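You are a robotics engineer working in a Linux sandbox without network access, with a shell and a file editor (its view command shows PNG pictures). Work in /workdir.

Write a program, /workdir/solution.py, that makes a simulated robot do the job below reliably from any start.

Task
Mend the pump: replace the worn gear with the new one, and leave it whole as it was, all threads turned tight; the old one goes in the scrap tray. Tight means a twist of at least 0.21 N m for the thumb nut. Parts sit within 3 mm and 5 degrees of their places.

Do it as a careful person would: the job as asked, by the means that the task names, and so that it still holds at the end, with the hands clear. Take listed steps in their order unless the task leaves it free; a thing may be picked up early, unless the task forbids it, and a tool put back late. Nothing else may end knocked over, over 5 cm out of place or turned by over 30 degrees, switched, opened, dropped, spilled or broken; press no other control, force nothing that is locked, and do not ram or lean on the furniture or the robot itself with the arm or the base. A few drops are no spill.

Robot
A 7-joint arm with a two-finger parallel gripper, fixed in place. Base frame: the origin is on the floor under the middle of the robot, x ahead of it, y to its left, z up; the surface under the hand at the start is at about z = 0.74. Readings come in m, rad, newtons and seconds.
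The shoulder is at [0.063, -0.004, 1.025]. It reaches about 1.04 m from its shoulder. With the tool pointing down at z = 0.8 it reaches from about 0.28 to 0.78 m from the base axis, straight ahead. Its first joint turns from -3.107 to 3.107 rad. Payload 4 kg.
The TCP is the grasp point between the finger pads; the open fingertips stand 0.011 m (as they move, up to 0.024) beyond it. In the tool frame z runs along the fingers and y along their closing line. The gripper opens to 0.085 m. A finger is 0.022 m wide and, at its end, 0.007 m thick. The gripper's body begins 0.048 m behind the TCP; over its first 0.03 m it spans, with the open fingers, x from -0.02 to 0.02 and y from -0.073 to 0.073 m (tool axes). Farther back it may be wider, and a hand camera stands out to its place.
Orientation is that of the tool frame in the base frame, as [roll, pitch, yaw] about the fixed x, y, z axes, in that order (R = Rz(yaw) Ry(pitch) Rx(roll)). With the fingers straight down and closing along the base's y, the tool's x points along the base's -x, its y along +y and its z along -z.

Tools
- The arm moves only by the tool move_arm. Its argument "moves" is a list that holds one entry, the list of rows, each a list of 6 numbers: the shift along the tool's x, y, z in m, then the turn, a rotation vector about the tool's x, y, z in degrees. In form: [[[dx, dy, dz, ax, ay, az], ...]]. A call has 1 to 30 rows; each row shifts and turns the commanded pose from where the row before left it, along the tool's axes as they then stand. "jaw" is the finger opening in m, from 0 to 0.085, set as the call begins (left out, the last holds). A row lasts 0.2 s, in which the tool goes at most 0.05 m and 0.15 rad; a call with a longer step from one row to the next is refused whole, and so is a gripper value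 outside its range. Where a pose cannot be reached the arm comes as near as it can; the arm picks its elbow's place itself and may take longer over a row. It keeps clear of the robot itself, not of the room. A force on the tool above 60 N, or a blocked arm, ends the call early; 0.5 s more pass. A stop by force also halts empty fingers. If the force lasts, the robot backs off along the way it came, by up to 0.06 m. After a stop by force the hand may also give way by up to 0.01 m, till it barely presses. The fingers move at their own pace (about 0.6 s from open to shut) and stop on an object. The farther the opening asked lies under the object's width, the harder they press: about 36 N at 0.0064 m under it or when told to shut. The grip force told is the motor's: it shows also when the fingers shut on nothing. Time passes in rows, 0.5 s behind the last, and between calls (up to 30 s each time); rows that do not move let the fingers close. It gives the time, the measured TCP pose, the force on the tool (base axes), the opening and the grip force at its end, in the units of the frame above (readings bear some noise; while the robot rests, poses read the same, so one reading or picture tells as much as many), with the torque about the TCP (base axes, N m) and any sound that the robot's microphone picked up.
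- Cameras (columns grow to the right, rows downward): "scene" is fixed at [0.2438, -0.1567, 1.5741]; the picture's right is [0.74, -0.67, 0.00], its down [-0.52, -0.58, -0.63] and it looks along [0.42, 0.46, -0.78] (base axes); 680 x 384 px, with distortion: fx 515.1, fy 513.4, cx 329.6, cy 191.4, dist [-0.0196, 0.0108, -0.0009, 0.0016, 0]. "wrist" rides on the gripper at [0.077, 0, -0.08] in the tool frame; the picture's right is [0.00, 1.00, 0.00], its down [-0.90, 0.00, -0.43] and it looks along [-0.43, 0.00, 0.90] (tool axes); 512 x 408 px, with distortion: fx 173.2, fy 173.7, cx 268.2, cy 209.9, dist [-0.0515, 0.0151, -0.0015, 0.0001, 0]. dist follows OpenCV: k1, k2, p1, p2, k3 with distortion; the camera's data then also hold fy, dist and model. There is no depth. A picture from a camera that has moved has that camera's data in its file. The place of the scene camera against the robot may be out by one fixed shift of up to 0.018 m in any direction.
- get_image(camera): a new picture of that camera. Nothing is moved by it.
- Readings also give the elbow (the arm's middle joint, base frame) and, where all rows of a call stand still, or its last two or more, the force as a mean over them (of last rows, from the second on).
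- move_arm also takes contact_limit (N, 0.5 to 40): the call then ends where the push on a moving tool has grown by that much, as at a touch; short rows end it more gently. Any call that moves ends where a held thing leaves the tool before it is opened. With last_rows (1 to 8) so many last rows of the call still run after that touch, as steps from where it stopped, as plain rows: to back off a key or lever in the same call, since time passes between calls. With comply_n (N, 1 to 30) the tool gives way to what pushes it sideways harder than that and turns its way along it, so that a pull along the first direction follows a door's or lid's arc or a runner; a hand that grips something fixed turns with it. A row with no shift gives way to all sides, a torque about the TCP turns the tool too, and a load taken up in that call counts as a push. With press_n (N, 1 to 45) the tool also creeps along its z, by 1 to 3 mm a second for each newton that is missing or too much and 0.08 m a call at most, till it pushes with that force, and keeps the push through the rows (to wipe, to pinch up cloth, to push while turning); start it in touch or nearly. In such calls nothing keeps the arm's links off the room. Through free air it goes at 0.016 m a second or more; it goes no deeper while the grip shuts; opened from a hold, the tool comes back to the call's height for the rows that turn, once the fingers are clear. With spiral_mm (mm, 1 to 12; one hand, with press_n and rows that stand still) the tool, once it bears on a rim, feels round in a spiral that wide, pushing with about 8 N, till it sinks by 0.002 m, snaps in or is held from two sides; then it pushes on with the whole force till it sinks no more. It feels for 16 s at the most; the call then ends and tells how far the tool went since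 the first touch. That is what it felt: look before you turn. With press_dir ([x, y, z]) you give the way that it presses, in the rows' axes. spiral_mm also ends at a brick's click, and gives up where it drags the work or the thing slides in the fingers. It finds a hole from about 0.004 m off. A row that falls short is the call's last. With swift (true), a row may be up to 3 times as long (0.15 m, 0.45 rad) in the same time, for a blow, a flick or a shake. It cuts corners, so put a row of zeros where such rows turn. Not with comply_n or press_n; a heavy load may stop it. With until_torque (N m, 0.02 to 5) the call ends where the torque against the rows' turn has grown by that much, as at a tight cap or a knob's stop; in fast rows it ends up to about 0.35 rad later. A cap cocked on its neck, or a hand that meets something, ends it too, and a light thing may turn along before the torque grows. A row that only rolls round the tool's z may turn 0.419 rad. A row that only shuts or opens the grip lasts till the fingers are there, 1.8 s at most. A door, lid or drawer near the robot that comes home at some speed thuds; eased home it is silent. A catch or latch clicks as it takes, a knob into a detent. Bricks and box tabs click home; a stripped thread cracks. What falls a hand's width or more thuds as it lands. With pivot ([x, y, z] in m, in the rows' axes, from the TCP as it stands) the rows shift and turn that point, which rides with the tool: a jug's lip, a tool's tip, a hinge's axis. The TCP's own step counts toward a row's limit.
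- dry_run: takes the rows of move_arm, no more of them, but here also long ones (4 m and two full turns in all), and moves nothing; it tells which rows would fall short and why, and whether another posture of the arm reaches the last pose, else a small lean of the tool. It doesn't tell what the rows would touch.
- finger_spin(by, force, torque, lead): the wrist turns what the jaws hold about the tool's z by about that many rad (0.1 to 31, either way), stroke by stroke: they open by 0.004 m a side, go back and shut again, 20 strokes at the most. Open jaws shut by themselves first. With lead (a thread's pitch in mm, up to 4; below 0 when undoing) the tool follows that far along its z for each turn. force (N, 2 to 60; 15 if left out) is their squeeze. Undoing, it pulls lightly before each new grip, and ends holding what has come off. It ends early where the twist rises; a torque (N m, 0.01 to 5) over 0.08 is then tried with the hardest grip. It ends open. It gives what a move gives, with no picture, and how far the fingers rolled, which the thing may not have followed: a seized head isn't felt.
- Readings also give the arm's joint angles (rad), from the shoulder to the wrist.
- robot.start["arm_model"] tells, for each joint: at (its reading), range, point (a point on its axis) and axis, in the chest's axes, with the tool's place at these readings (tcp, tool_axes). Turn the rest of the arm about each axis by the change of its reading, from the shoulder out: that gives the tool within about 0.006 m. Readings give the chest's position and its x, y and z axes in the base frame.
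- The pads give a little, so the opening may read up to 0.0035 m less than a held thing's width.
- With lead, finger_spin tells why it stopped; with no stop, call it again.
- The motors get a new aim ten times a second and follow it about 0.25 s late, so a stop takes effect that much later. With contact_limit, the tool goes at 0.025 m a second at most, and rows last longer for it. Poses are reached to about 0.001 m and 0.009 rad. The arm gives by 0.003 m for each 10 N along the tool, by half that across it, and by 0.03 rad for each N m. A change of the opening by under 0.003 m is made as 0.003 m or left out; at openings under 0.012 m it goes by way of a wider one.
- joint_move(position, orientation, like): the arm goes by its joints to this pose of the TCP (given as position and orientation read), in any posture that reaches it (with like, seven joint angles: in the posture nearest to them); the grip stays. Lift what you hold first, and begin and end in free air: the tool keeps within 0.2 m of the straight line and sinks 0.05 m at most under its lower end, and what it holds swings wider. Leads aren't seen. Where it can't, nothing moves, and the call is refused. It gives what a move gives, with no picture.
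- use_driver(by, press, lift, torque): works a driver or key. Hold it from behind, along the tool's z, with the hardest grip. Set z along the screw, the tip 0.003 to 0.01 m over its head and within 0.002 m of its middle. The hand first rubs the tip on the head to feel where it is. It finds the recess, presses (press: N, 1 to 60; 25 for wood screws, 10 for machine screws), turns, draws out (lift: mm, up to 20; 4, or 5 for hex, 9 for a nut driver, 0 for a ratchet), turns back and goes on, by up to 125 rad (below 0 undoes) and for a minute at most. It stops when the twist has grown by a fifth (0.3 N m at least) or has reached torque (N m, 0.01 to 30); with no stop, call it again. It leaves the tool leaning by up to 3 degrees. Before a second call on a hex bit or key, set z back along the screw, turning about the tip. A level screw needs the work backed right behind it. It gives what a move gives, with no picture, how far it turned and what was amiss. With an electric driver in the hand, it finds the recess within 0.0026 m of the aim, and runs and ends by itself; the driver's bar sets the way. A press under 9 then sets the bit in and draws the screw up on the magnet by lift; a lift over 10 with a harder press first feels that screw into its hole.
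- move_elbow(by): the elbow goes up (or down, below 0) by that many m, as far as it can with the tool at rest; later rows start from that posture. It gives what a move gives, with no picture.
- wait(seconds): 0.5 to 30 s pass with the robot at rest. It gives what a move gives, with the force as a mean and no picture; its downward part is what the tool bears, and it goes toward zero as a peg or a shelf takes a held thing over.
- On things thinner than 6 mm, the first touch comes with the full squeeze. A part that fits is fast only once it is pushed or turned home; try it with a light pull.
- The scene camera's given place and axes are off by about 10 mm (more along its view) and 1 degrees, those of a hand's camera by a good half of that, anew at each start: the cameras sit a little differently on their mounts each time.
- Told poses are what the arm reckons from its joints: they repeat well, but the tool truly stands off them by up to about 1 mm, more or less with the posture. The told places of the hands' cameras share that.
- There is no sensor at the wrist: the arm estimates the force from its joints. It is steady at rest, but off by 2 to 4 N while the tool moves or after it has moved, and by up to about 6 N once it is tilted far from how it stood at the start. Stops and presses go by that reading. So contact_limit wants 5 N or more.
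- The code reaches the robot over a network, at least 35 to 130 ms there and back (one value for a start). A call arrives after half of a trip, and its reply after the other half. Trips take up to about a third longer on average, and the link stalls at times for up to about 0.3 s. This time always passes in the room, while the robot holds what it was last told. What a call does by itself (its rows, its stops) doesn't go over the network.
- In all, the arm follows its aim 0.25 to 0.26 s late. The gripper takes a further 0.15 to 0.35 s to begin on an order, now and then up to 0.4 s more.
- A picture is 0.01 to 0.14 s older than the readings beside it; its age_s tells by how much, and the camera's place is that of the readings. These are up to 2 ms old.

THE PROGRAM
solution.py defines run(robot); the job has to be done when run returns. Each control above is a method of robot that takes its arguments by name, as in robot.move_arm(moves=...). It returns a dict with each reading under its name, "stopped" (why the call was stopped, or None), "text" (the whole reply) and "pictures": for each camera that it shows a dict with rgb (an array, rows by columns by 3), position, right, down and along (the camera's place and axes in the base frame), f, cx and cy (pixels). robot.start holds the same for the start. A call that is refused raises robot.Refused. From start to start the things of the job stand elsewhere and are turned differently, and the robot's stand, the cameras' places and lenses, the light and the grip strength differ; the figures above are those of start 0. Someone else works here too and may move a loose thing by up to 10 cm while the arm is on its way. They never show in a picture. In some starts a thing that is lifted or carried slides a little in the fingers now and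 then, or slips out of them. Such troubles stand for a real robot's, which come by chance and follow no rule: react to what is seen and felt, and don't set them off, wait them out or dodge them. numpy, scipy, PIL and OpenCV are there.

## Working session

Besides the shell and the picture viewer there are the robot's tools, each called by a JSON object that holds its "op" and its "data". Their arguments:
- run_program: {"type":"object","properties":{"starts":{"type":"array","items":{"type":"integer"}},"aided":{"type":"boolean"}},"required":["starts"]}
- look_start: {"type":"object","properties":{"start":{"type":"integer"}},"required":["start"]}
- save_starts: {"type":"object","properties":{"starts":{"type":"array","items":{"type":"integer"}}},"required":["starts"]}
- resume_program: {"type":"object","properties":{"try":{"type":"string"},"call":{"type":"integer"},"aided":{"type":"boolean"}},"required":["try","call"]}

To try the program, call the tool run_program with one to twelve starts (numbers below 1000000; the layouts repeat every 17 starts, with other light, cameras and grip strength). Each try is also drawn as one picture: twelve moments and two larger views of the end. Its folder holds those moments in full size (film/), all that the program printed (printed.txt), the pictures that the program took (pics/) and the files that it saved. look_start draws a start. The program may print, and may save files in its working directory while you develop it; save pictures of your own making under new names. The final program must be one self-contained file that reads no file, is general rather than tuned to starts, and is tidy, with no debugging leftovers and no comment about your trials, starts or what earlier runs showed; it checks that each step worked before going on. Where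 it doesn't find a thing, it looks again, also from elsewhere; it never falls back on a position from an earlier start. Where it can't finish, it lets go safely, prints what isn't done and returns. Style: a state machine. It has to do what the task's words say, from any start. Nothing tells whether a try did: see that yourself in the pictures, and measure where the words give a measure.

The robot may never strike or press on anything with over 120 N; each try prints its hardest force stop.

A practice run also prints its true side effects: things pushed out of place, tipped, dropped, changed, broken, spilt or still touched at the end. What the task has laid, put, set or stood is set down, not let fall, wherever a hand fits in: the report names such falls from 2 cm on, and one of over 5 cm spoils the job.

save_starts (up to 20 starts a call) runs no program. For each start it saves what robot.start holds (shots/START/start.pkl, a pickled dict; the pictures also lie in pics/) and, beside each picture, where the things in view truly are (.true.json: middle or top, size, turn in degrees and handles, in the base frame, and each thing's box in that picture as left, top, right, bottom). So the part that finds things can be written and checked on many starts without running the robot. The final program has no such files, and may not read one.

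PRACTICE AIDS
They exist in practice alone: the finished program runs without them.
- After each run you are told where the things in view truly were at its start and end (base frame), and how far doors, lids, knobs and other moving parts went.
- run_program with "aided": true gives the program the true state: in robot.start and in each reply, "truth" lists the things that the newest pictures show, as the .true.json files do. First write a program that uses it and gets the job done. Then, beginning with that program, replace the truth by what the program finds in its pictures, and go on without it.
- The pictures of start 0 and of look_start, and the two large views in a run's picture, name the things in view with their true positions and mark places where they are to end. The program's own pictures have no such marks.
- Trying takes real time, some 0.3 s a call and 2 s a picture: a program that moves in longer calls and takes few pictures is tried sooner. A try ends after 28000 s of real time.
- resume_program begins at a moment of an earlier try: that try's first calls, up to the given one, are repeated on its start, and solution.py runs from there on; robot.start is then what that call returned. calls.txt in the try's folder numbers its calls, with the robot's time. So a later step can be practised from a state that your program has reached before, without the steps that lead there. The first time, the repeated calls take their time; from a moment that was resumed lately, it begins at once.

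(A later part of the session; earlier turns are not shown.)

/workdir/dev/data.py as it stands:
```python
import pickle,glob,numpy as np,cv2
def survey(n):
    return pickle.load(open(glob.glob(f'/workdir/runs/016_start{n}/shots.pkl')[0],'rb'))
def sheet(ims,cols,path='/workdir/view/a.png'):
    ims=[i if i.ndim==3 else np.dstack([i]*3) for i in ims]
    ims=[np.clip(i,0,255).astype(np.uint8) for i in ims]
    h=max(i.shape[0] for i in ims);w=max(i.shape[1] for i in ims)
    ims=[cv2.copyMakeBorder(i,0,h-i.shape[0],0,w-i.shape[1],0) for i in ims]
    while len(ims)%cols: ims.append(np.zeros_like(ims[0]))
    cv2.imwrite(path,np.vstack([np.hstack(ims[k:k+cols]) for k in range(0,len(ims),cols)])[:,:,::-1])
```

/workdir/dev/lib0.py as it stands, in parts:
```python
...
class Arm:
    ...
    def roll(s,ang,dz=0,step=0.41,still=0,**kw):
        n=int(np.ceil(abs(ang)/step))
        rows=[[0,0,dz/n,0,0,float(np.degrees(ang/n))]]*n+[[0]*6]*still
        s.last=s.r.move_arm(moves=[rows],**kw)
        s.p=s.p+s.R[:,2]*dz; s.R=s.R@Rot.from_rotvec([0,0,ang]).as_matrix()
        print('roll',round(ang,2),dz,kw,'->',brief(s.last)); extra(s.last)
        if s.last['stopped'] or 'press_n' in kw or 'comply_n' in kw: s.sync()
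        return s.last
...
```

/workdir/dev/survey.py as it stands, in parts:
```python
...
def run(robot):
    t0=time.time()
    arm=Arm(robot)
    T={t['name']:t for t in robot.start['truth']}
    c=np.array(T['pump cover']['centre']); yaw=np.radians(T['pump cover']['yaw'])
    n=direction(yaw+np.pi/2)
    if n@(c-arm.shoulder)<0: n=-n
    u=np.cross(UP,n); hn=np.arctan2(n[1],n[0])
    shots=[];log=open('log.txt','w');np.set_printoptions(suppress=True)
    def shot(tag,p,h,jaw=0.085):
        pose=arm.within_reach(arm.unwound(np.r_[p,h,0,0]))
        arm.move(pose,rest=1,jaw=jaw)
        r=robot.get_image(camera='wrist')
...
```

View /workdir/view/a.png

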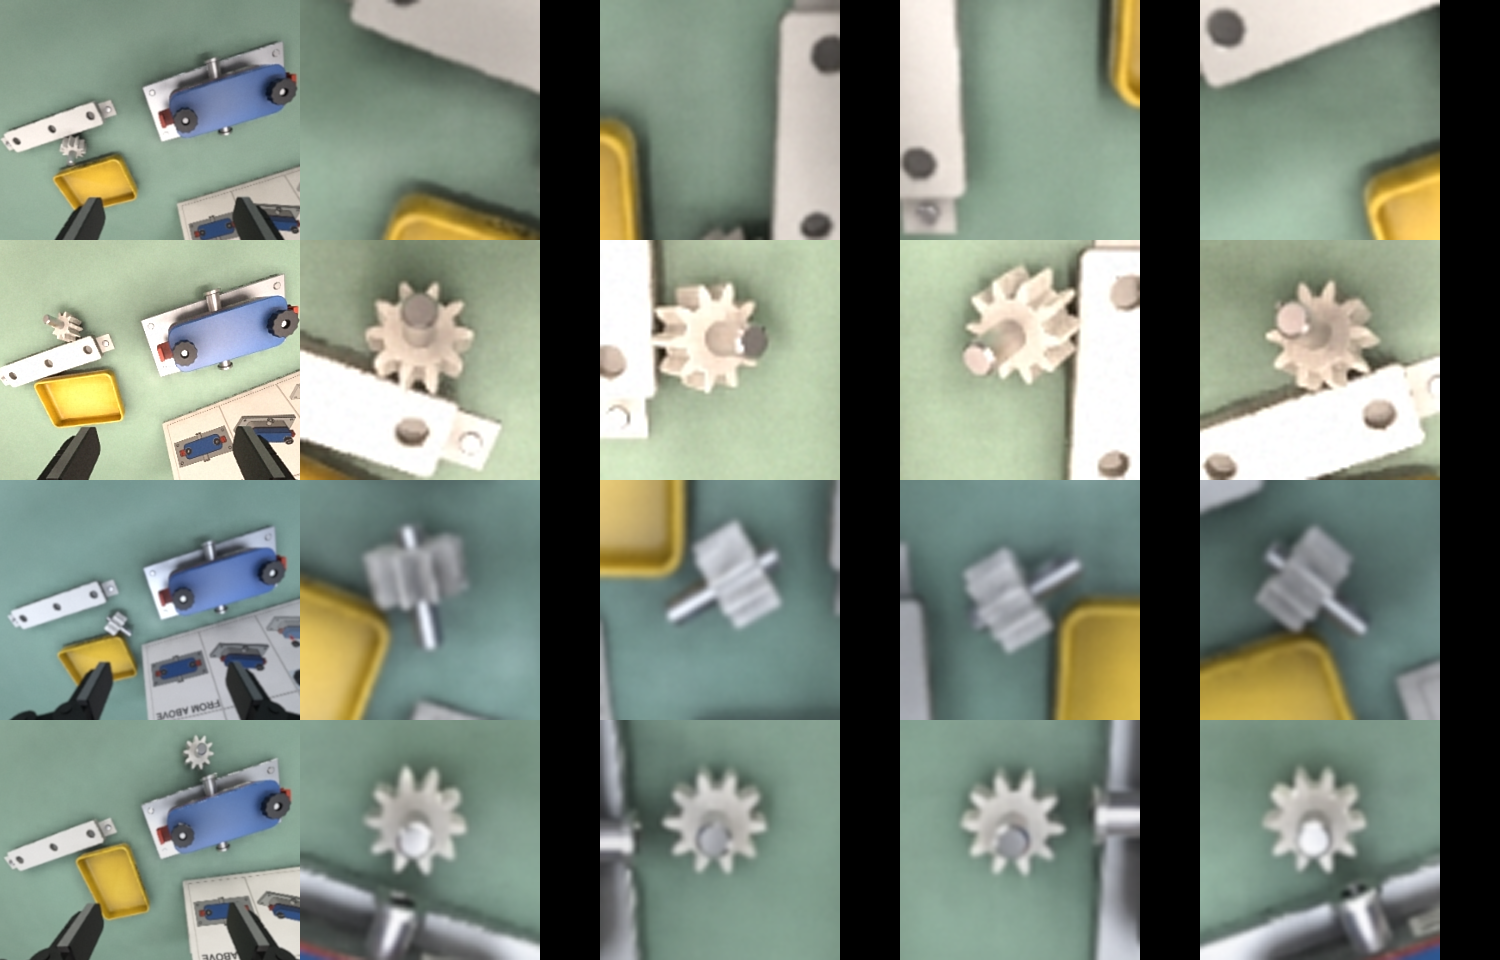

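```bash
cd /workdir/dev; cat > vis0.py <<'E'
from motion0 import *

def prism(length, width, low, high, corner=0.0, count=5):
    """Corner points of an upright prism with rounded corners."""
    ring = [[sx * (length / 2 - corner) + corner * np.cos(a), sy * (width / 2 - corner) + corner * np.sin(a)]
            for k, (sx, sy) in enumerate([(1, 1), (-1, 1), (-1, -1), (1, -1)])
            for a in np.linspace(k, k + 1, count if corner else 1) * np.pi / 2]
    return np.array([[*xy, z] for z in (low, high) for xy in ring])

def placed(points, spot):
    return points @ Rotation.from_rotvec([0, 0, spot[3]]).as_matrix().T + spot[:3]

class View:
    def __init__(self, picture, mount):
        self.rgb = cv2.GaussianBlur(picture["rgb"].astype(np.float32), (0, 0), 0.7)
        self.origin = np.array(picture["position"], float)
        self.axes = np.array([picture["right"], picture["down"], picture["along"]], float)
        self.focal = np.array([picture["f"], picture["fy"]])
        self.centre = np.array([picture["cx"], picture["cy"]])
        self.dist = picture["dist"]
        self.mount = mount
        log = np.log(self.rgb + 8)
        self.chroma = log[..., [0, 2]] - log[..., [1]]
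    def project(self, points):
        turn = cv2.Rodrigues(self.mount[3:])[0]
        local = ((points - self.origin) @ self.axes.T - self.mount[:3]) @ turn
        x, y = np.moveaxis(np.clip(local[..., :2] / np.maximum(local[..., 2:], 1e-3), -2.5, 2.5), -1, 0)
        k1, k2, p1, p2, k3 = self.dist
        r2 = x * x + y * y
        radial = 1 + r2 * (k1 + r2 * (k2 + r2 * k3))
        u = x * radial + 2 * p1 * x * y + p2 * (r2 + 2 * x * x)
        v = y * radial + 2 * p2 * x * y + p1 * (r2 + 2 * y * y)
        return np.stack([u, v], -1) * self.focal + self.centre

def sample(image, pixels):
    pixels = pixels.astype(np.float32)
    return cv2.remap(image, pixels[..., 0], pixels[..., 1], cv2.INTER_LINEAR, borderMode=cv2.BORDER_CONSTANT)

def outline(view, points, reach):
    pixels = view.project(points)
    hull = cv2.convexHull(pixels.astype(np.float32), returnPoints=False).ravel()
    weights, normals = [], []
    for a, b in zip(hull, np.roll(hull, -1)):
        count = int(np.clip(round(np.linalg.norm(pixels[b] - pixels[a]) / 3), 1, 40))
        for t in (np.arange(count) + 0.5) / count:
            w = np.zeros(len(points)); w[a], w[b] = 1 - t, t
            weights.append(w)
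            side = np.diff(view.project(np.array([w @ points, w @ points + 0.01 * (points[b] - points[a])])), axis=0)[0]
            normals.append(np.array([side[1], -side[0]]) / max(np.linalg.norm(side), 1e-9))
    weights, normals = np.array(weights), np.array(normals)
    start = view.project(weights @ points)
    steps = np.arange(-reach - 2, reach + 2.1, 0.5)
    line = start[:, None] + steps[:, None] * normals[:, None]
    return weights, normals, start, steps, line
E
cat > t1.py <<'E'
from vis0 import *
from data import *
np.set_printoptions(suppress=True,precision=4,linewidth=170)
def edges(view,points,kind,reach,tc):
    w,n,s,steps,line=outline(view,points,reach)
    rgb=sample(view.rgb,line); ch=sample(view.chroma,line)-tc
    green=np.linalg.norm(ch,axis=-1)<0.07
    blue=(ch[...,1]-ch[...,0]>0.5)
    yellow=(ch[...,0]-ch[...,1]>0.6)&(ch[...,1]<-0.3)
    g=np.linalg.norm(rgb[:,5:-3]-rgb[:,3:-5],axis=-1)
    if kind=='blue': ok=blue[:,:-8]&~blue[:,8:]
    elif kind=='yellow': ok=yellow[:,:-8]&~yellow[:,8:]
    else: ok=~green[:,:-8]&green[:,8:]
    g=g*ok; k=g.argmax(1); i=np.arange(len(k)); kk=np.clip(k,1,g.shape[1]-2)
    a,b,c=g[i,kk-1],g[i,kk],g[i,kk+1]
    good=(b>6)&(k==kk)&(a>0)&(c>0)&(s[:,1]<250)
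    off=steps[4:-4][kk]+0.5*0.5*(a-c)/np.minimum(a-2*b+c,-1e-6)
    return w[good],n[good],(s+off[:,None]*n)[good]
for N in (3,4,6,9,12,13,14,15):
    S=survey(N); mount=np.zeros(6)
    V=[View(s[1],mount) for s in S if s[0]=='cal']
    T={t['name']:t for s in S for t in s[2]}
    tc=np.median(V[0].chroma[:120].reshape(-1,2),0)
    x=np.r_[np.zeros(6),T['pump cover']['centre'][:2],np.radians(T['pump cover']['yaw']),0.19,0.085,0.008,0.014,0.136,0.056]
    x0=x.copy()
    def shapes(x):
        spot=np.r_[x[6:8],0.74,x[8]]
        return [(placed(prism(x[13],x[14],0.046,0.067,x[12]),spot),'blue'),(placed(prism(x[9],x[10],0,x[11]),spot),'grey')]
    for reach in (14,8,4,3,2,2):
        mount[:]=x[:6]
        M=[(v,j,*edges(v,P,k,reach,tc)) for v in V for j,(P,k) in enumerate(shapes(x))]
        def res(x):
            mount[:]=x[:6]; sh=shapes(x)
            return np.concatenate([((v.project(w@sh[j][0])-t)*n).sum(1) for v,j,w,n,t in M]+[(x-x0)[9:]*(1000 if reach>4 else 10)])
        r=optimize.least_squares(res,x,loss='soft_l1',f_scale=0.3,x_scale=0.001); x=r.x
    print(N,tc,'mount',(x[:6]*1000).round(1),'err',((x-x0)[6:9]*1000).round(2),'dims',(x[9:]*1000).round(1),'med',np.median(abs(r.fun)).round(2),len(r.fun))
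E
python3 t1.py
```

```text
3 [-0.1531 -0.1153] mount [ 1.1 -6.   8.1 10.4 -7.1 19. ] err [  1.51   0.2  -20.48] dims [200.1  88.9   6.3  11.3 128.8  53.7] med 0.25 394
4 [-0.1838 -0.1005] mount [-0.2 -1.   3.4 -4.6 -1.4 16.7] err [-0.02  0.25 -5.92] dims [197.2  88.8  10.6  13.5 134.5  55. ] med 0.22 675
6 [-0.1799 -0.1012] mount [  4.7   1.3  -0.1   7.1 -12.7  16.8] err [ -0.05  -0.27 -10.74] dims [197.1  88.6  11.8  13.7 135.2  55.3] med 0.19 468
9 [-0.1491 -0.1546] mount [  0.    0.4  24.4   0.2   2.2 -16.4] err [-0.08  0.5  11.65] dims [172.8  79.8  31.7  12.8 126.8  52. ] med 0.22 599
12 [-0.1379 -0.0929] mount [ 1.7 -2.4 14.7 -1.6  1.7 -0.6] err [-1.13 -0.62 -2.27] dims [172.8  80.2  31.4  11.9 124.6  51.4] med 0.21 409
13 [-0.0866 -0.1687] mount [ 1.  -2.3 19.3 -8.9  5.9  1.2] err [ 0.1  -0.38  0.93] dims [172.7  79.8  32.   12.1 125.6  51.8] med 0.23 575
14 [-0.2242 -0.0351] mount [-1.2 -0.6 -8.7  3.8  4.6  0.3] err [ 1.16 -1.75 -1.17] dims [197.5  88.5   9.9  12.7 133.1  54.4] med 0.19 302
15 [-0.1872 -0.0752] mount [-4.5  2.3  7.9  4.8  2.9 -8.8] err [ 0.1  -0.02  7.95] dims [199.3  90.3   9.8  14.6 135.4  55.5] med 0.25 490
```

```bash
cd /workdir; ls; ls dev runs tools; cat dev/motion0.py; cat dev/vis0.py
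```

```text
dev
pics
runs
shots
solution.py
start0
tools
view
dev:
data.py
hand_overlay.py
lib0.py
motion0.py
survey.py
t1.py
vis0.py

runs:
002_start1
004_start0
005_start0
006_start0
007_start0
008_start0
009_start0
010_start0
011_start0
012_start0
013_start0
014_start0
016_start12
016_start13
016_start14
016_start15
016_start3
016_start4
016_start6
016_start9

tools:
m.py
import itertools
import cv2
import numpy as np
from scipy import ndimage, optimize
from scipy.spatial.transform import Rotation

UP = np.array([0.0, 0.0, 1.0])


def wrap(angle, period=2 * np.pi):
    return (angle + period / 2) % period - period / 2


def direction(angle):
    return np.array([np.cos(angle), np.sin(angle), 0.0])


def axes_of(pose):
    c, s = np.cos(pose[3]), np.sin(pose[3])
    upright = np.array([[c, s, 0], [s, -c, 0], [0, 0, -1]])
    return Rotation.from_rotvec([pose[4], pose[5], 0]).as_matrix() @ upright


def lean_of(axis):
    """Horizontal rotation vector that takes the vertical onto the axis."""
    side = np.cross(UP, axis)[:2]
    size = np.linalg.norm(side)
    return side / max(size, 1e-9) * np.arctan2(size, axis[2])


def pose_of(position, axes):
    lean = lean_of(-axes[:, 2])
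    x = Rotation.from_rotvec([-lean[0], -lean[1], 0]).apply(axes[:, 0])
    return np.r_[position, np.arctan2(x[1], x[0]), lean]


class Arm:
    def __init__(self, robot):
        self.robot = robot
        self.reading = robot.start
        model = robot.start["arm_model"]
        joints = np.array(model["point"])
        self.shoulder = np.array(robot.start["chest position"]) + [*joints[0, :2], joints[1, 2]]
        self.span = np.linalg.norm(joints[3] - joints[1]) + np.linalg.norm(joints[5] - joints[3]) - 0.014
        self.hand = np.linalg.norm(model["tcp"] - joints[5])
        self.aim = self.measured()

    def bearing(self, pose):
        wrist = pose[:3] - self.hand * axes_of(pose)[:, 2] - self.shoulder
        return np.arctan2(wrist[1], wrist[0])

    def measured(self):
        pose = pose_of(self.reading["position"], Rotation.from_euler("xyz", self.reading["orientation"]).as_matrix())
        near = self.bearing(pose) + self.reading["joint angles"][6]
        pose[3] = near + wrap(pose[3] - near)
        return pose

    def unwound(self, pose):
        pose = np.array(pose, float)
        bearing = self.bearing(pose)
        pose[3] = bearing + wrap(pose[3] - bearing)
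        return pose

    def stretch(self, pose):
        return np.linalg.norm(pose[:3] - self.hand * axes_of(pose)[:, 2] - self.shoulder) - self.span

    def within_reach(self, pose):
        pose = np.array(pose, float)
        back = self.shoulder - pose[:3]
        tip = np.cross(UP, back)[:2] / np.linalg.norm(back[:2])
        for _ in range(60):
            if self.stretch(pose) <= 0:
                break
            pose[4:] += 0.01 * tip
        return pose

    def move(self, *poses, step=0.045, pause=0, rest=0, **options):
        path = [self.aim] * (1 + pause)
        for pose in poses:
            change = pose - path[-1]
            turn = (abs(change[3]) + np.linalg.norm(change[4:])) / 0.14
            if np.abs(change[[0, 1, 4, 5]]).max() < 1e-9 and abs(change[2]) < 0.003:
                turn = abs(change[3]) / 0.41
            count = int(np.ceil(max(np.linalg.norm(change[:3]) / step, turn, 1)))
            path += list(np.linspace(path[-1], pose, count + 1)[1:])
        path += [path[-1]] * rest
        rows = []
        for a, b in zip(path, path[1:]):
            axes = axes_of(a)
            turn = Rotation.from_matrix(axes.T @ axes_of(b)).as_rotvec(degrees=True)
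            rows.append([*map(float, axes.T @ (b[:3] - a[:3])), *map(float, turn)])
        for first in range(0, len(rows), 30):
            self.reading = self.robot.move_arm(moves=[rows[first:first + 30]], **options)
            if self.reading["stopped"]:
                break
        self.aim = self.measured() if self.reading["stopped"] or "press_n" in options else path[-1].copy()
        return self.reading["stopped"]
from motion0 import *

def prism(length, width, low, high, corner=0.0, count=5):
    """Corner points of an upright prism with rounded corners."""
    ring = [[sx * (length / 2 - corner) + corner * np.cos(a), sy * (width / 2 - corner) + corner * np.sin(a)]
            for k, (sx, sy) in enumerate([(1, 1), (-1, 1), (-1, -1), (1, -1)])
            for a in np.linspace(k, k + 1, count if corner else 1) * np.pi / 2]
    return np.array([[*xy, z] for z in (low, high) for xy in ring])

def placed(points, spot):
    return points @ Rotation.from_rotvec([0, 0, spot[3]]).as_matrix().T + spot[:3]

class View:
    def __init__(self, picture, mount):
        self.rgb = cv2.GaussianBlur(picture["rgb"].astype(np.float32), (0, 0), 0.7)
        self.origin = np.array(picture["position"], float)
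        self.axes = np.array([picture["right"], picture["down"], picture["along"]], float)
        self.focal = np.array([picture["f"], picture["fy"]])
        self.centre = np.array([picture["cx"], picture["cy"]])
        self.dist = picture["dist"]
        self.mount = mount
        log = np.log(self.rgb + 8)
        self.chroma = log[..., [0, 2]] - log[..., [1]]
    def project(self, points):
        turn = cv2.Rodrigues(self.mount[3:])[0]
        local = ((points - self.origin) @ self.axes.T - self.mount[:3]) @ turn
        x, y = np.moveaxis(np.clip(local[..., :2] / np.maximum(local[..., 2:], 1e-3), -2.5, 2.5), -1, 0)
        k1, k2, p1, p2, k3 = self.dist
        r2 = x * x + y * y
        radial = 1 + r2 * (k1 + r2 * (k2 + r2 * k3))
        u = x * radial + 2 * p1 * x * y + p2 * (r2 + 2 * x * x)
        v = y * radial + 2 * p2 * x * y + p1 * (r2 + 2 * y * y)
        return np.stack([u, v], -1) * self.focal + self.centre

def sample(image, pixels):
    pixels = pixels.astype(np.float32)
    return cv2.remap(image, pixels[..., 0], pixels[..., 1], cv2.INTER_LINEAR, borderMode=cv2.BORDER_CONSTANT)

def outline(view, points, reach):
    pixels = view.project(points)
    hull = cv2.convexHull(pixels.astype(np.float32), returnPoints=False).ravel()
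    weights, normals = [], []
    for a, b in zip(hull, np.roll(hull, -1)):
        count = int(np.clip(round(np.linalg.norm(pixels[b] - pixels[a]) / 3), 1, 40))
        for t in (np.arange(count) + 0.5) / count:
            w = np.zeros(len(points)); w[a], w[b] = 1 - t, t
            weights.append(w)
            side = np.diff(view.project(np.array([w @ points, w @ points + 0.01 * (points[b] - points[a])])), axis=0)[0]
            normals.append(np.array([side[1], -side[0]]) / max(np.linalg.norm(side), 1e-9))
    weights, normals = np.array(weights), np.array(normals)
    start = view.project(weights @ points)
    steps = np.arange(-reach - 2, reach + 2.1, 0.5)
    line = start[:, None] + steps[:, None] * normals[:, None]
    return weights, normals, start, steps, line
```

```bash
cd /workdir; cat dev/t1.py; cat dev/data.py; cat dev/survey.py | sed -n 1,400p | tail -80; cat tools/m.py
```

```text
from vis0 import *
from data import *
np.set_printoptions(suppress=True,precision=4,linewidth=170)
def edges(view,points,kind,reach,tc):
    w,n,s,steps,line=outline(view,points,reach)
    rgb=sample(view.rgb,line); ch=sample(view.chroma,line)-tc
    green=np.linalg.norm(ch,axis=-1)<0.07
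    blue=(ch[...,1]-ch[...,0]>0.5)
    yellow=(ch[...,0]-ch[...,1]>0.6)&(ch[...,1]<-0.3)
    g=np.linalg.norm(rgb[:,5:-3]-rgb[:,3:-5],axis=-1)
    if kind=='blue': ok=blue[:,:-8]&~blue[:,8:]
    elif kind=='yellow': ok=yellow[:,:-8]&~yellow[:,8:]
    else: ok=~green[:,:-8]&green[:,8:]
    g=g*ok; k=g.argmax(1); i=np.arange(len(k)); kk=np.clip(k,1,g.shape[1]-2)
    a,b,c=g[i,kk-1],g[i,kk],g[i,kk+1]
    good=(b>6)&(k==kk)&(a>0)&(c>0)&(s[:,1]<250)
    off=steps[4:-4][kk]+0.5*0.5*(a-c)/np.minimum(a-2*b+c,-1e-6)
    return w[good],n[good],(s+off[:,None]*n)[good]
for N in (3,4,6,9,12,13,14,15):
    S=survey(N); mount=np.zeros(6)
    V=[View(s[1],mount) for s in S if s[0]=='cal']
    T={t['name']:t for s in S for t in s[2]}
    tc=np.median(V[0].chroma[:120].reshape(-1,2),0)
    x=np.r_[np.zeros(6),T['pump cover']['centre'][:2],np.radians(T['pump cover']['yaw']),0.19,0.085,0.008,0.014,0.136,0.056]
    x0=x.copy()
    def shapes(x):
        spot=np.r_[x[6:8],0.74,x[8]]
        return [(placed(prism(x[13],x[14],0.046,0.067,x[12]),spot),'blue'),(placed(prism(x[9],x[10],0,x[11]),spot),'grey')]
    for reach in (14,8,4,3,2,2):
        mount[:]=x[:6]
        M=[(v,j,*edges(v,P,k,reach,tc)) for v in V for j,(P,k) in enumerate(shapes(x))]
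        def res(x):
            mount[:]=x[:6]; sh=shapes(x)
            return np.concatenate([((v.project(w@sh[j][0])-t)*n).sum(1) for v,j,w,n,t in M]+[(x-x0)[9:]*(1000 if reach>4 else 10)])
        r=optimize.least_squares(res,x,loss='soft_l1',f_scale=0.3,x_scale=0.001); x=r.x
    print(N,tc,'mount',(x[:6]*1000).round(1),'err',((x-x0)[6:9]*1000).round(2),'dims',(x[9:]*1000).round(1),'med',np.median(abs(r.fun)).round(2),len(r.fun))
import pickle,glob,numpy as np,cv2
def survey(n):
    return pickle.load(open(glob.glob(f'/workdir/runs/016_start{n}/shots.pkl')[0],'rb'))
def sheet(ims,cols,path='/workdir/view/a.png'):
    ims=[i if i.ndim==3 else np.dstack([i]*3) for i in ims]
    ims=[np.clip(i,0,255).astype(np.uint8) for i in ims]
    h=max(i.shape[0] for i in ims);w=max(i.shape[1] for i in ims)
    ims=[cv2.copyMakeBorder(i,0,h-i.shape[0],0,w-i.shape[1],0) for i in ims]
    while len(ims)%cols: ims.append(np.zeros_like(ims[0]))
    cv2.imwrite(path,np.vstack([np.hstack(ims[k:k+cols]) for k in range(0,len(ims),cols)])[:,:,::-1])
    def measured(self):
        pose = pose_of(self.reading["position"], Rotation.from_euler("xyz", self.reading["orientation"]).as_matrix())
        near = self.bearing(pose) + self.reading["joint angles"][6]
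        pose[3] = near + wrap(pose[3] - near)
        return pose

    def unwound(self, pose):
        pose = np.array(pose, float)
        bearing = self.bearing(pose)
        pose[3] = bearing + wrap(pose[3] - bearing)
        return pose

    def stretch(self, pose):
        return np.linalg.norm(pose[:3] - self.hand * axes_of(pose)[:, 2] - self.shoulder) - self.span

    def within_reach(self, pose):
        pose = np.array(pose, float)
        back = self.shoulder - pose[:3]
        tip = np.cross(UP, back)[:2] / np.linalg.norm(back[:2])
        for _ in range(60):
            if self.stretch(pose) <= 0:
                break
            pose[4:] += 0.01 * tip
        return pose

    def move(self, *poses, step=0.045, pause=0, rest=0, **options):
        path = [self.aim] * (1 + pause)
        for pose in poses:
            change = pose - path[-1]
            turn = (abs(change[3]) + np.linalg.norm(change[4:])) / 0.14
            if np.abs(change[[0, 1, 4, 5]]).max() < 1e-9 and abs(change[2]) < 0.003:
                turn = abs(change[3]) / 0.41
            count = int(np.ceil(max(np.linalg.norm(change[:3]) / step, turn, 1)))
            path += list(np.linspace(path[-1], pose, count + 1)[1:])
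        path += [path[-1]] * rest
        rows = []
        for a, b in zip(path, path[1:]):
            axes = axes_of(a)
            turn = Rotation.from_matrix(axes.T @ axes_of(b)).as_rotvec(degrees=True)
            rows.append([*map(float, axes.T @ (b[:3] - a[:3])), *map(float, turn)])
        for first in range(0, len(rows), 30):
            self.reading = self.robot.move_arm(moves=[rows[first:first + 30]], **options)
            if self.reading["stopped"]:
                break
        self.aim = self.measured() if self.reading["stopped"] or "press_n" in options else path[-1].copy()
        return self.reading["stopped"]

import time, pickle
def run(robot):
    t0=time.time()
    arm=Arm(robot)
    T={t['name']:t for t in robot.start['truth']}
    c=np.array(T['pump cover']['centre']); yaw=np.radians(T['pump cover']['yaw'])
    n=direction(yaw+np.pi/2)
    if n@(c-arm.shoulder)<0: n=-n
    u=np.cross(UP,n); hn=np.arctan2(n[1],n[0])
    shots=[];log=open('log.txt','w');np.set_printoptions(suppress=True)
    def shot(tag,p,h,jaw=0.085):
        pose=arm.within_reach(arm.unwound(np.r_[p,h,0,0]))
        arm.move(pose,rest=1,jaw=jaw)
        r=robot.get_image(camera='wrist')
        e=arm.measured()-pose
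        log.write(f"{tag} {pose.round(3)} {(e*1000).round(1)} {arm.reading['joint angles']} {arm.reading['clock']} {round(time.time()-t0)} {time.time():.0f}\n");log.flush()
        shots.append((tag,r['pictures']['wrist'],r['truth'],arm.reading['position'],arm.reading['orientation']))
        return r
    def at(p,z): return np.r_[p[:2],z]
    arm.move(np.r_[arm.aim[:2],max(arm.aim[2],0.97),arm.aim[3:]])
    for k in (-0.25,-0.08,0.1):
        shot('over',at(c+0.02*n+k*u,0.94),hn+np.pi-0.3)
    for a in (135,45,-45,-135):
        h=hn+np.radians(a)
        shot('cal',at(c-0.03*direction(h),0.88),h)
    shot('cal',at(c-0.05*direction(hn-np.pi/2),0.93),hn-np.pi/2)
    g=[t for t in shots[-1][2]+shots[1][2] if t['name']=='new gear'][0]
    g=np.array(g['centre'])
    arm.move(np.r_[arm.aim[:2],0.89,arm.aim[3:]])
    for a in (-160,-90,90,160):
        h=hn+np.radians(a)
        shot('gear',at(g-0.03*direction(h),0.875),h)
    pickle.dump(shots,open('shots.pkl','wb'))
import sys,cv2,numpy as np
# usage: m.py out cols scale [crop x0,y0,x1,y1|-] files
out,cols,sc,crop=sys.argv[1],int(sys.argv[2]),float(sys.argv[3]),sys.argv[4]
ims=[]
for f in sys.argv[5:]:
    im=cv2.imread(f)
    if crop!='-':
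        x0,y0,x1,y1=map(int,crop.split(','));im=im[y0:y1,x0:x1]
    im=cv2.resize(im,None,fx=sc,fy=sc,interpolation=cv2.INTER_CUBIC)
    cv2.putText(im,f.split('/')[-1][:12],(4,14),0,0.5,(0,0,255),1)
    ims.append(im)
h=max(i.shape[0] for i in ims);w=max(i.shape[1] for i in ims)
ims=[cv2.copyMakeBorder(i,0,h-i.shape[0],0,w-i.shape[1],0) for i in ims]
while len(ims)%cols: ims.append(np.zeros_like(ims[0]))
cv2.imwrite(out,np.vstack([np.hstack(ims[k:k+cols]) for k in range(0,len(ims),cols)]))
```

```bash
cd /workdir/dev; python3 -c "
from data import *
S=survey(6)
sheet([s[1]['rgb'] for s in S],3)
for t in S[0][2]+S[4][2]: print({k:v for k,v in t.items() if k!='box'})
"
```

```text
{'name': 'new gear', 'centre': [0.579, 0.245, 0.765], 'size': [0.038, 0.037, 0.05], 'yaw': -39.0, 'tilt': 0, 'foot_top_z': [0.74, 0.79]}
{'name': 'pump gasket', 'centre': [0.66, 0.25, 0.791], 'size': [0.172, 0.056, 0.018], 'yaw': -90.0, 'tilt': 0, 'foot_top_z': [0.782, 0.8]}
{'name': 'pump cover', 'centre': [0.66, 0.25, 0.797], 'size': [0.136, 0.056, 0.022], 'yaw': -90.0, 'tilt': 0, 'foot_top_z': [0.786, 0.808]}
{'name': 'thumb nut', 'centre': [0.66, 0.304, 0.817], 'size': [0.028, 0.028, 0.019], 'yaw': -90.0, 'tilt': 0, 'foot_top_z': [0.808, 0.827]}
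{'name': 'thumb nut', 'centre': [0.66, 0.196, 0.817], 'size': [0.028, 0.028, 0.019], 'yaw': -90.0, 'tilt': 0, 'foot_top_z': [0.808, 0.827]}
{'name': 'scrap tray', 'top': [0.724, 0.06, 0.744], 'size': [0.124, 0.084], 'yaw': 176.0}
{'name': 'scrap tray', 'centre': [0.724, 0.06, 0.752], 'size': [0.13, 0.09, 0.025], 'yaw': 176.0, 'tilt': 0, 'foot_top_z': [0.74, 0.765]}
{'name': 'leaflet', 'centre': [0.892, 0.363, 0.873], 'size': [0.42, 0.193, 0.265], 'yaw': -101.0, 'tilt': 0, 'foot_top_z': [0.74, 1.005]}
{'name': 'new gear', 'centre': [0.579, 0.245, 0.765], 'size': [0.038, 0.037, 0.05], 'yaw': -39.0, 'tilt': 0, 'foot_top_z': [0.74, 0.79]}
{'name': 'pump gasket', 'centre': [0.66, 0.25, 0.791], 'size': [0.172, 0.056, 0.018], 'yaw': -90.0, 'tilt': 0, 'foot_top_z': [0.782, 0.8]}
{'name': 'pump cover', 'centre': [0.66, 0.25, 0.797], 'size': [0.136, 0.056, 0.022], 'yaw': -90.0, 'tilt': 0, 'foot_top_z': [0.786, 0.808]}
{'name': 'thumb nut', 'centre': [0.66, 0.304, 0.817], 'size': [0.028, 0.028, 0.019], 'yaw': -90.0, 'tilt': 0, 'foot_top_z': [0.808, 0.827]}
{'name': 'thumb nut', 'centre': [0.66, 0.196, 0.817], 'size': [0.028, 0.028, 0.019], 'yaw': -90.0, 'tilt': 0, 'foot_top_z': [0.808, 0.827]}
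{'name': 'scrap tray', 'top': [0.724, 0.06, 0.744], 'size': [0.124, 0.084], 'yaw': 176.0}
{'name': 'scrap tray', 'centre': [0.724, 0.06, 0.752], 'size': [0.13, 0.09, 0.025], 'yaw': 176.0, 'tilt': 0, 'foot_top_z': [0.74, 0.765]}
{'name': 'leaflet', 'centre': [0.892, 0.363, 0.873], 'size': [0.42, 0.193, 0.265], 'yaw': -101.0, 'tilt': 0, 'foot_top_z': [0.74, 1.005]}
```

View /workdir/view/a.png

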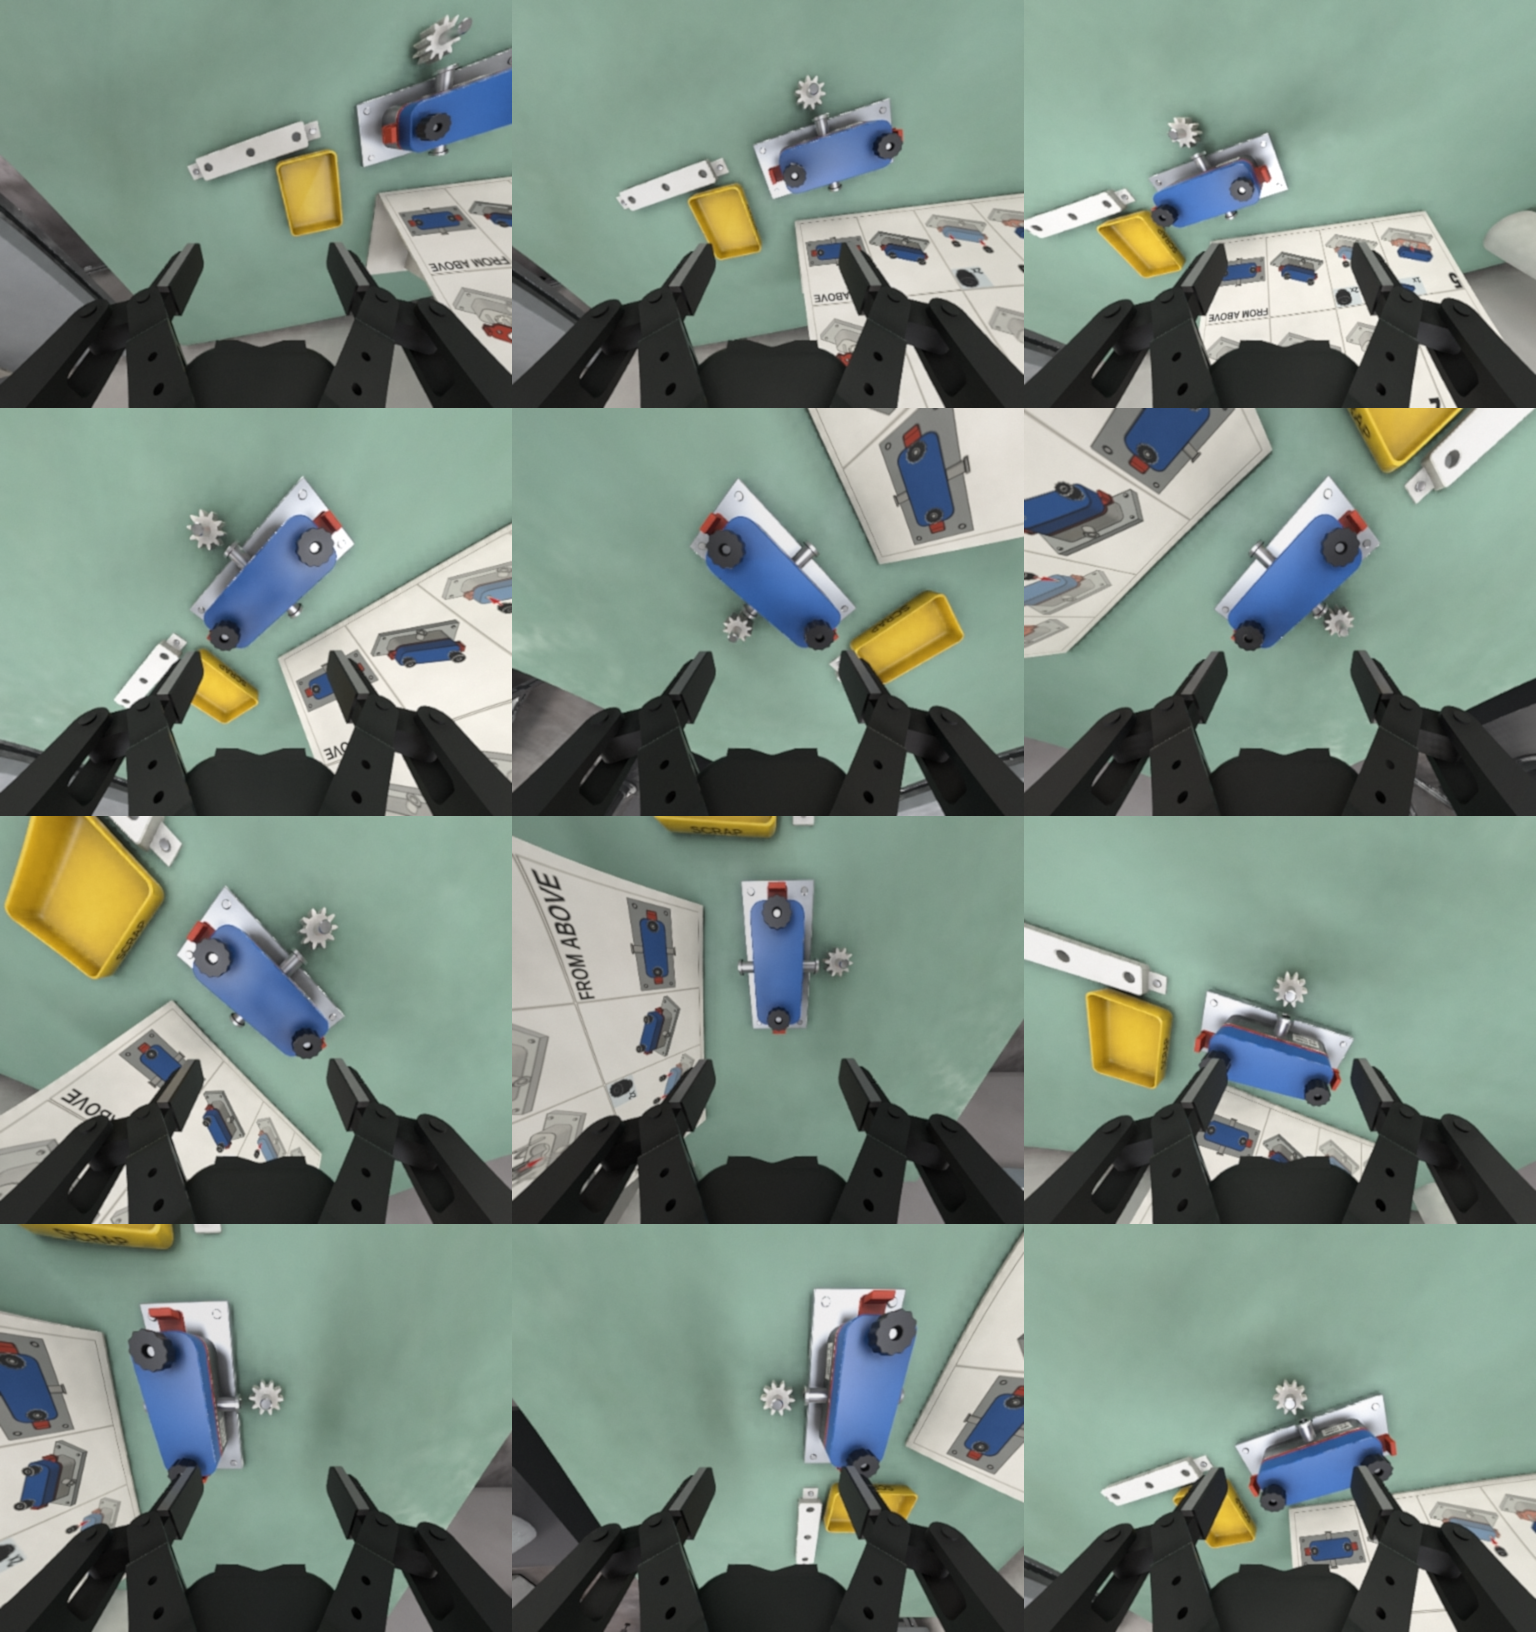

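View /workdir/start0/pics/000_scene.png

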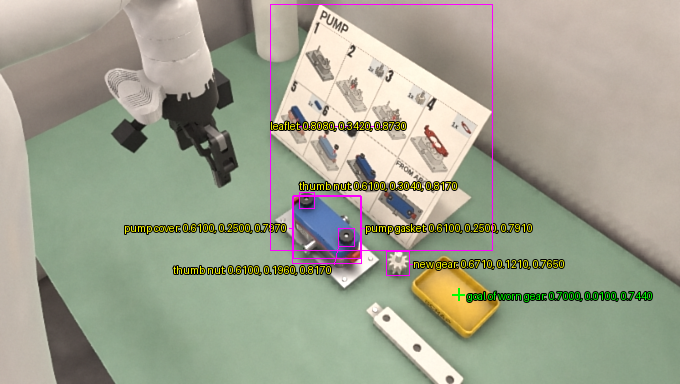

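```bash
cd /workdir; python3 -c "
import json,glob,pickle,numpy as np
for n in range(17):
    T={}
    for f in glob.glob(f'shots/{n}/pics/*.true.json'):
        d=json.load(open(f))
        d=d if isinstance(d,list) else d.get('things',d)
        for t in d:
            if 'centre' in t: T[t['name']]=t
    s=pickle.load(open(f'shots/{n}/start.pkl','rb'))
    f=lambda k: (str(T[k]['centre'][:2])+' y%d'%T[k]['yaw']+(' t%d'%T[k]['tilt'] if T[k]['tilt'] else '')) if k in T else None
    print(n,'P',f('pump cover'),'G',f('new gear'),'T',f('scrap tray'),'L',f('leaflet'),'hand',np.round(s['position'],2),np.round(s['orientation'],1))
"
python3 tools/m.py view/b.png 4 0.58 - $(for n in $(seq 0 16); do echo shots/$n/pics/000_scene.png; done) 2>&1 | tail -1; ls shots/0/pics
```

```text
0 P [0.61, 0.25] y-90 G [0.671, 0.121] y166 T None L [0.808, 0.342] y-90 hand [0.44 0.32 1.05] [-3.1  0.  -3.1]
1 P [0.61, 0.2] y-90 G [0.48, -0.002] y180 T [0.7, -0.04] y-90 L None hand [ 0.46 -0.06  1.09] [-3.1  0.  -3.1]
2 P [0.61, 0.25] y-90 G [0.689, 0.311] y0 T [0.679, 0.043] y180 L None hand [0.44 0.12 1.12] [-3.1 -0.  -3.1]
3 P [0.61, 0.2] y-90 G [0.621, -0.039] y-160 t31 T [0.7, -0.04] y-90 L None hand [ 0.46 -0.02  1.05] [-3.1  0.  -3.1]
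4 P [0.66, 0.3] y-90 G [0.735, 0.334] y-143 T [0.717, 0.09] y-83 L None hand [ 0.45 -0.1   1.05] [ 3.1  0.  -3.1]
5 P [0.61, 0.3] y-90 G [0.495, 0.127] y-117 T None L None hand [0.2  0.4  1.11] [ 3.1  0.  -3.1]
6 P [0.66, 0.25] y-90 G [0.579, 0.245] y-39 T [0.724, 0.06] y176 L None hand [0.47 0.06 1.04] [-3.1  0.  -3.1]
7 P [0.66, 0.3] y-90 G [0.733, 0.184] y123 T [0.533, 0.237] y-151 L None hand [0.46 0.05 1.1 ] [ 3.1  0.  -3.1]
8 P [0.61, 0.1] y-90 G [0.683, 0.104] y-10 T None L None hand [ 0.44 -0.32  1.06] [ 3.1  0.  -3.1]
9 P [0.61, 0.3] y-90 G [0.703, 0.26] y124 T None L None hand [ 0.44 -0.14  1.07] [ 3.1  0.  -3.1]
10 P [0.61, 0.3] y-90 G [0.457, 0.24] y146 T [0.486, 0.128] y-5 L None hand [ 0.43 -0.15  1.06] [3.1 0.  3.1]
11 P [0.61, 0.35] y-90 G [0.603, 0.218] y126 T None L None hand [0.19 0.42 1.09] [-3.1  0.  -3.1]
12 P [0.35, -0.61] y180 G [0.2, -0.469] y53 T None L None hand [ 0.48 -0.26  1.03] [-3.1 -0.  -3.1]
13 P [0.61, 0.3] y-90 G [0.539, 0.098] y141 t31 T [0.654, 0.06] y81 L None hand [0.45 0.1  1.03] [-3.1  0.  -3.1]
14 P [0.66, 0.25] y-90 G [0.691, 0.08] y-59 t90 T None L None hand [0.46 0.06 1.11] [-3.1  0.  -3.1]
15 P [0.61, 0.2] y-90 G [0.538, 0.189] y-22 T None L None hand [ 0.43 -0.08  1.11] [3.1 0.  3.1]
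16 P [0.66, 0.3] y-90 G [0.69, 0.172] y155 T None L None hand [0.2  0.45 1.02] [-3.1 -0.  -3.1]
000_scene.json
000_scene.png
000_scene.true.json
000_wrist.json
000_wrist.png
000_wrist.true.json
```

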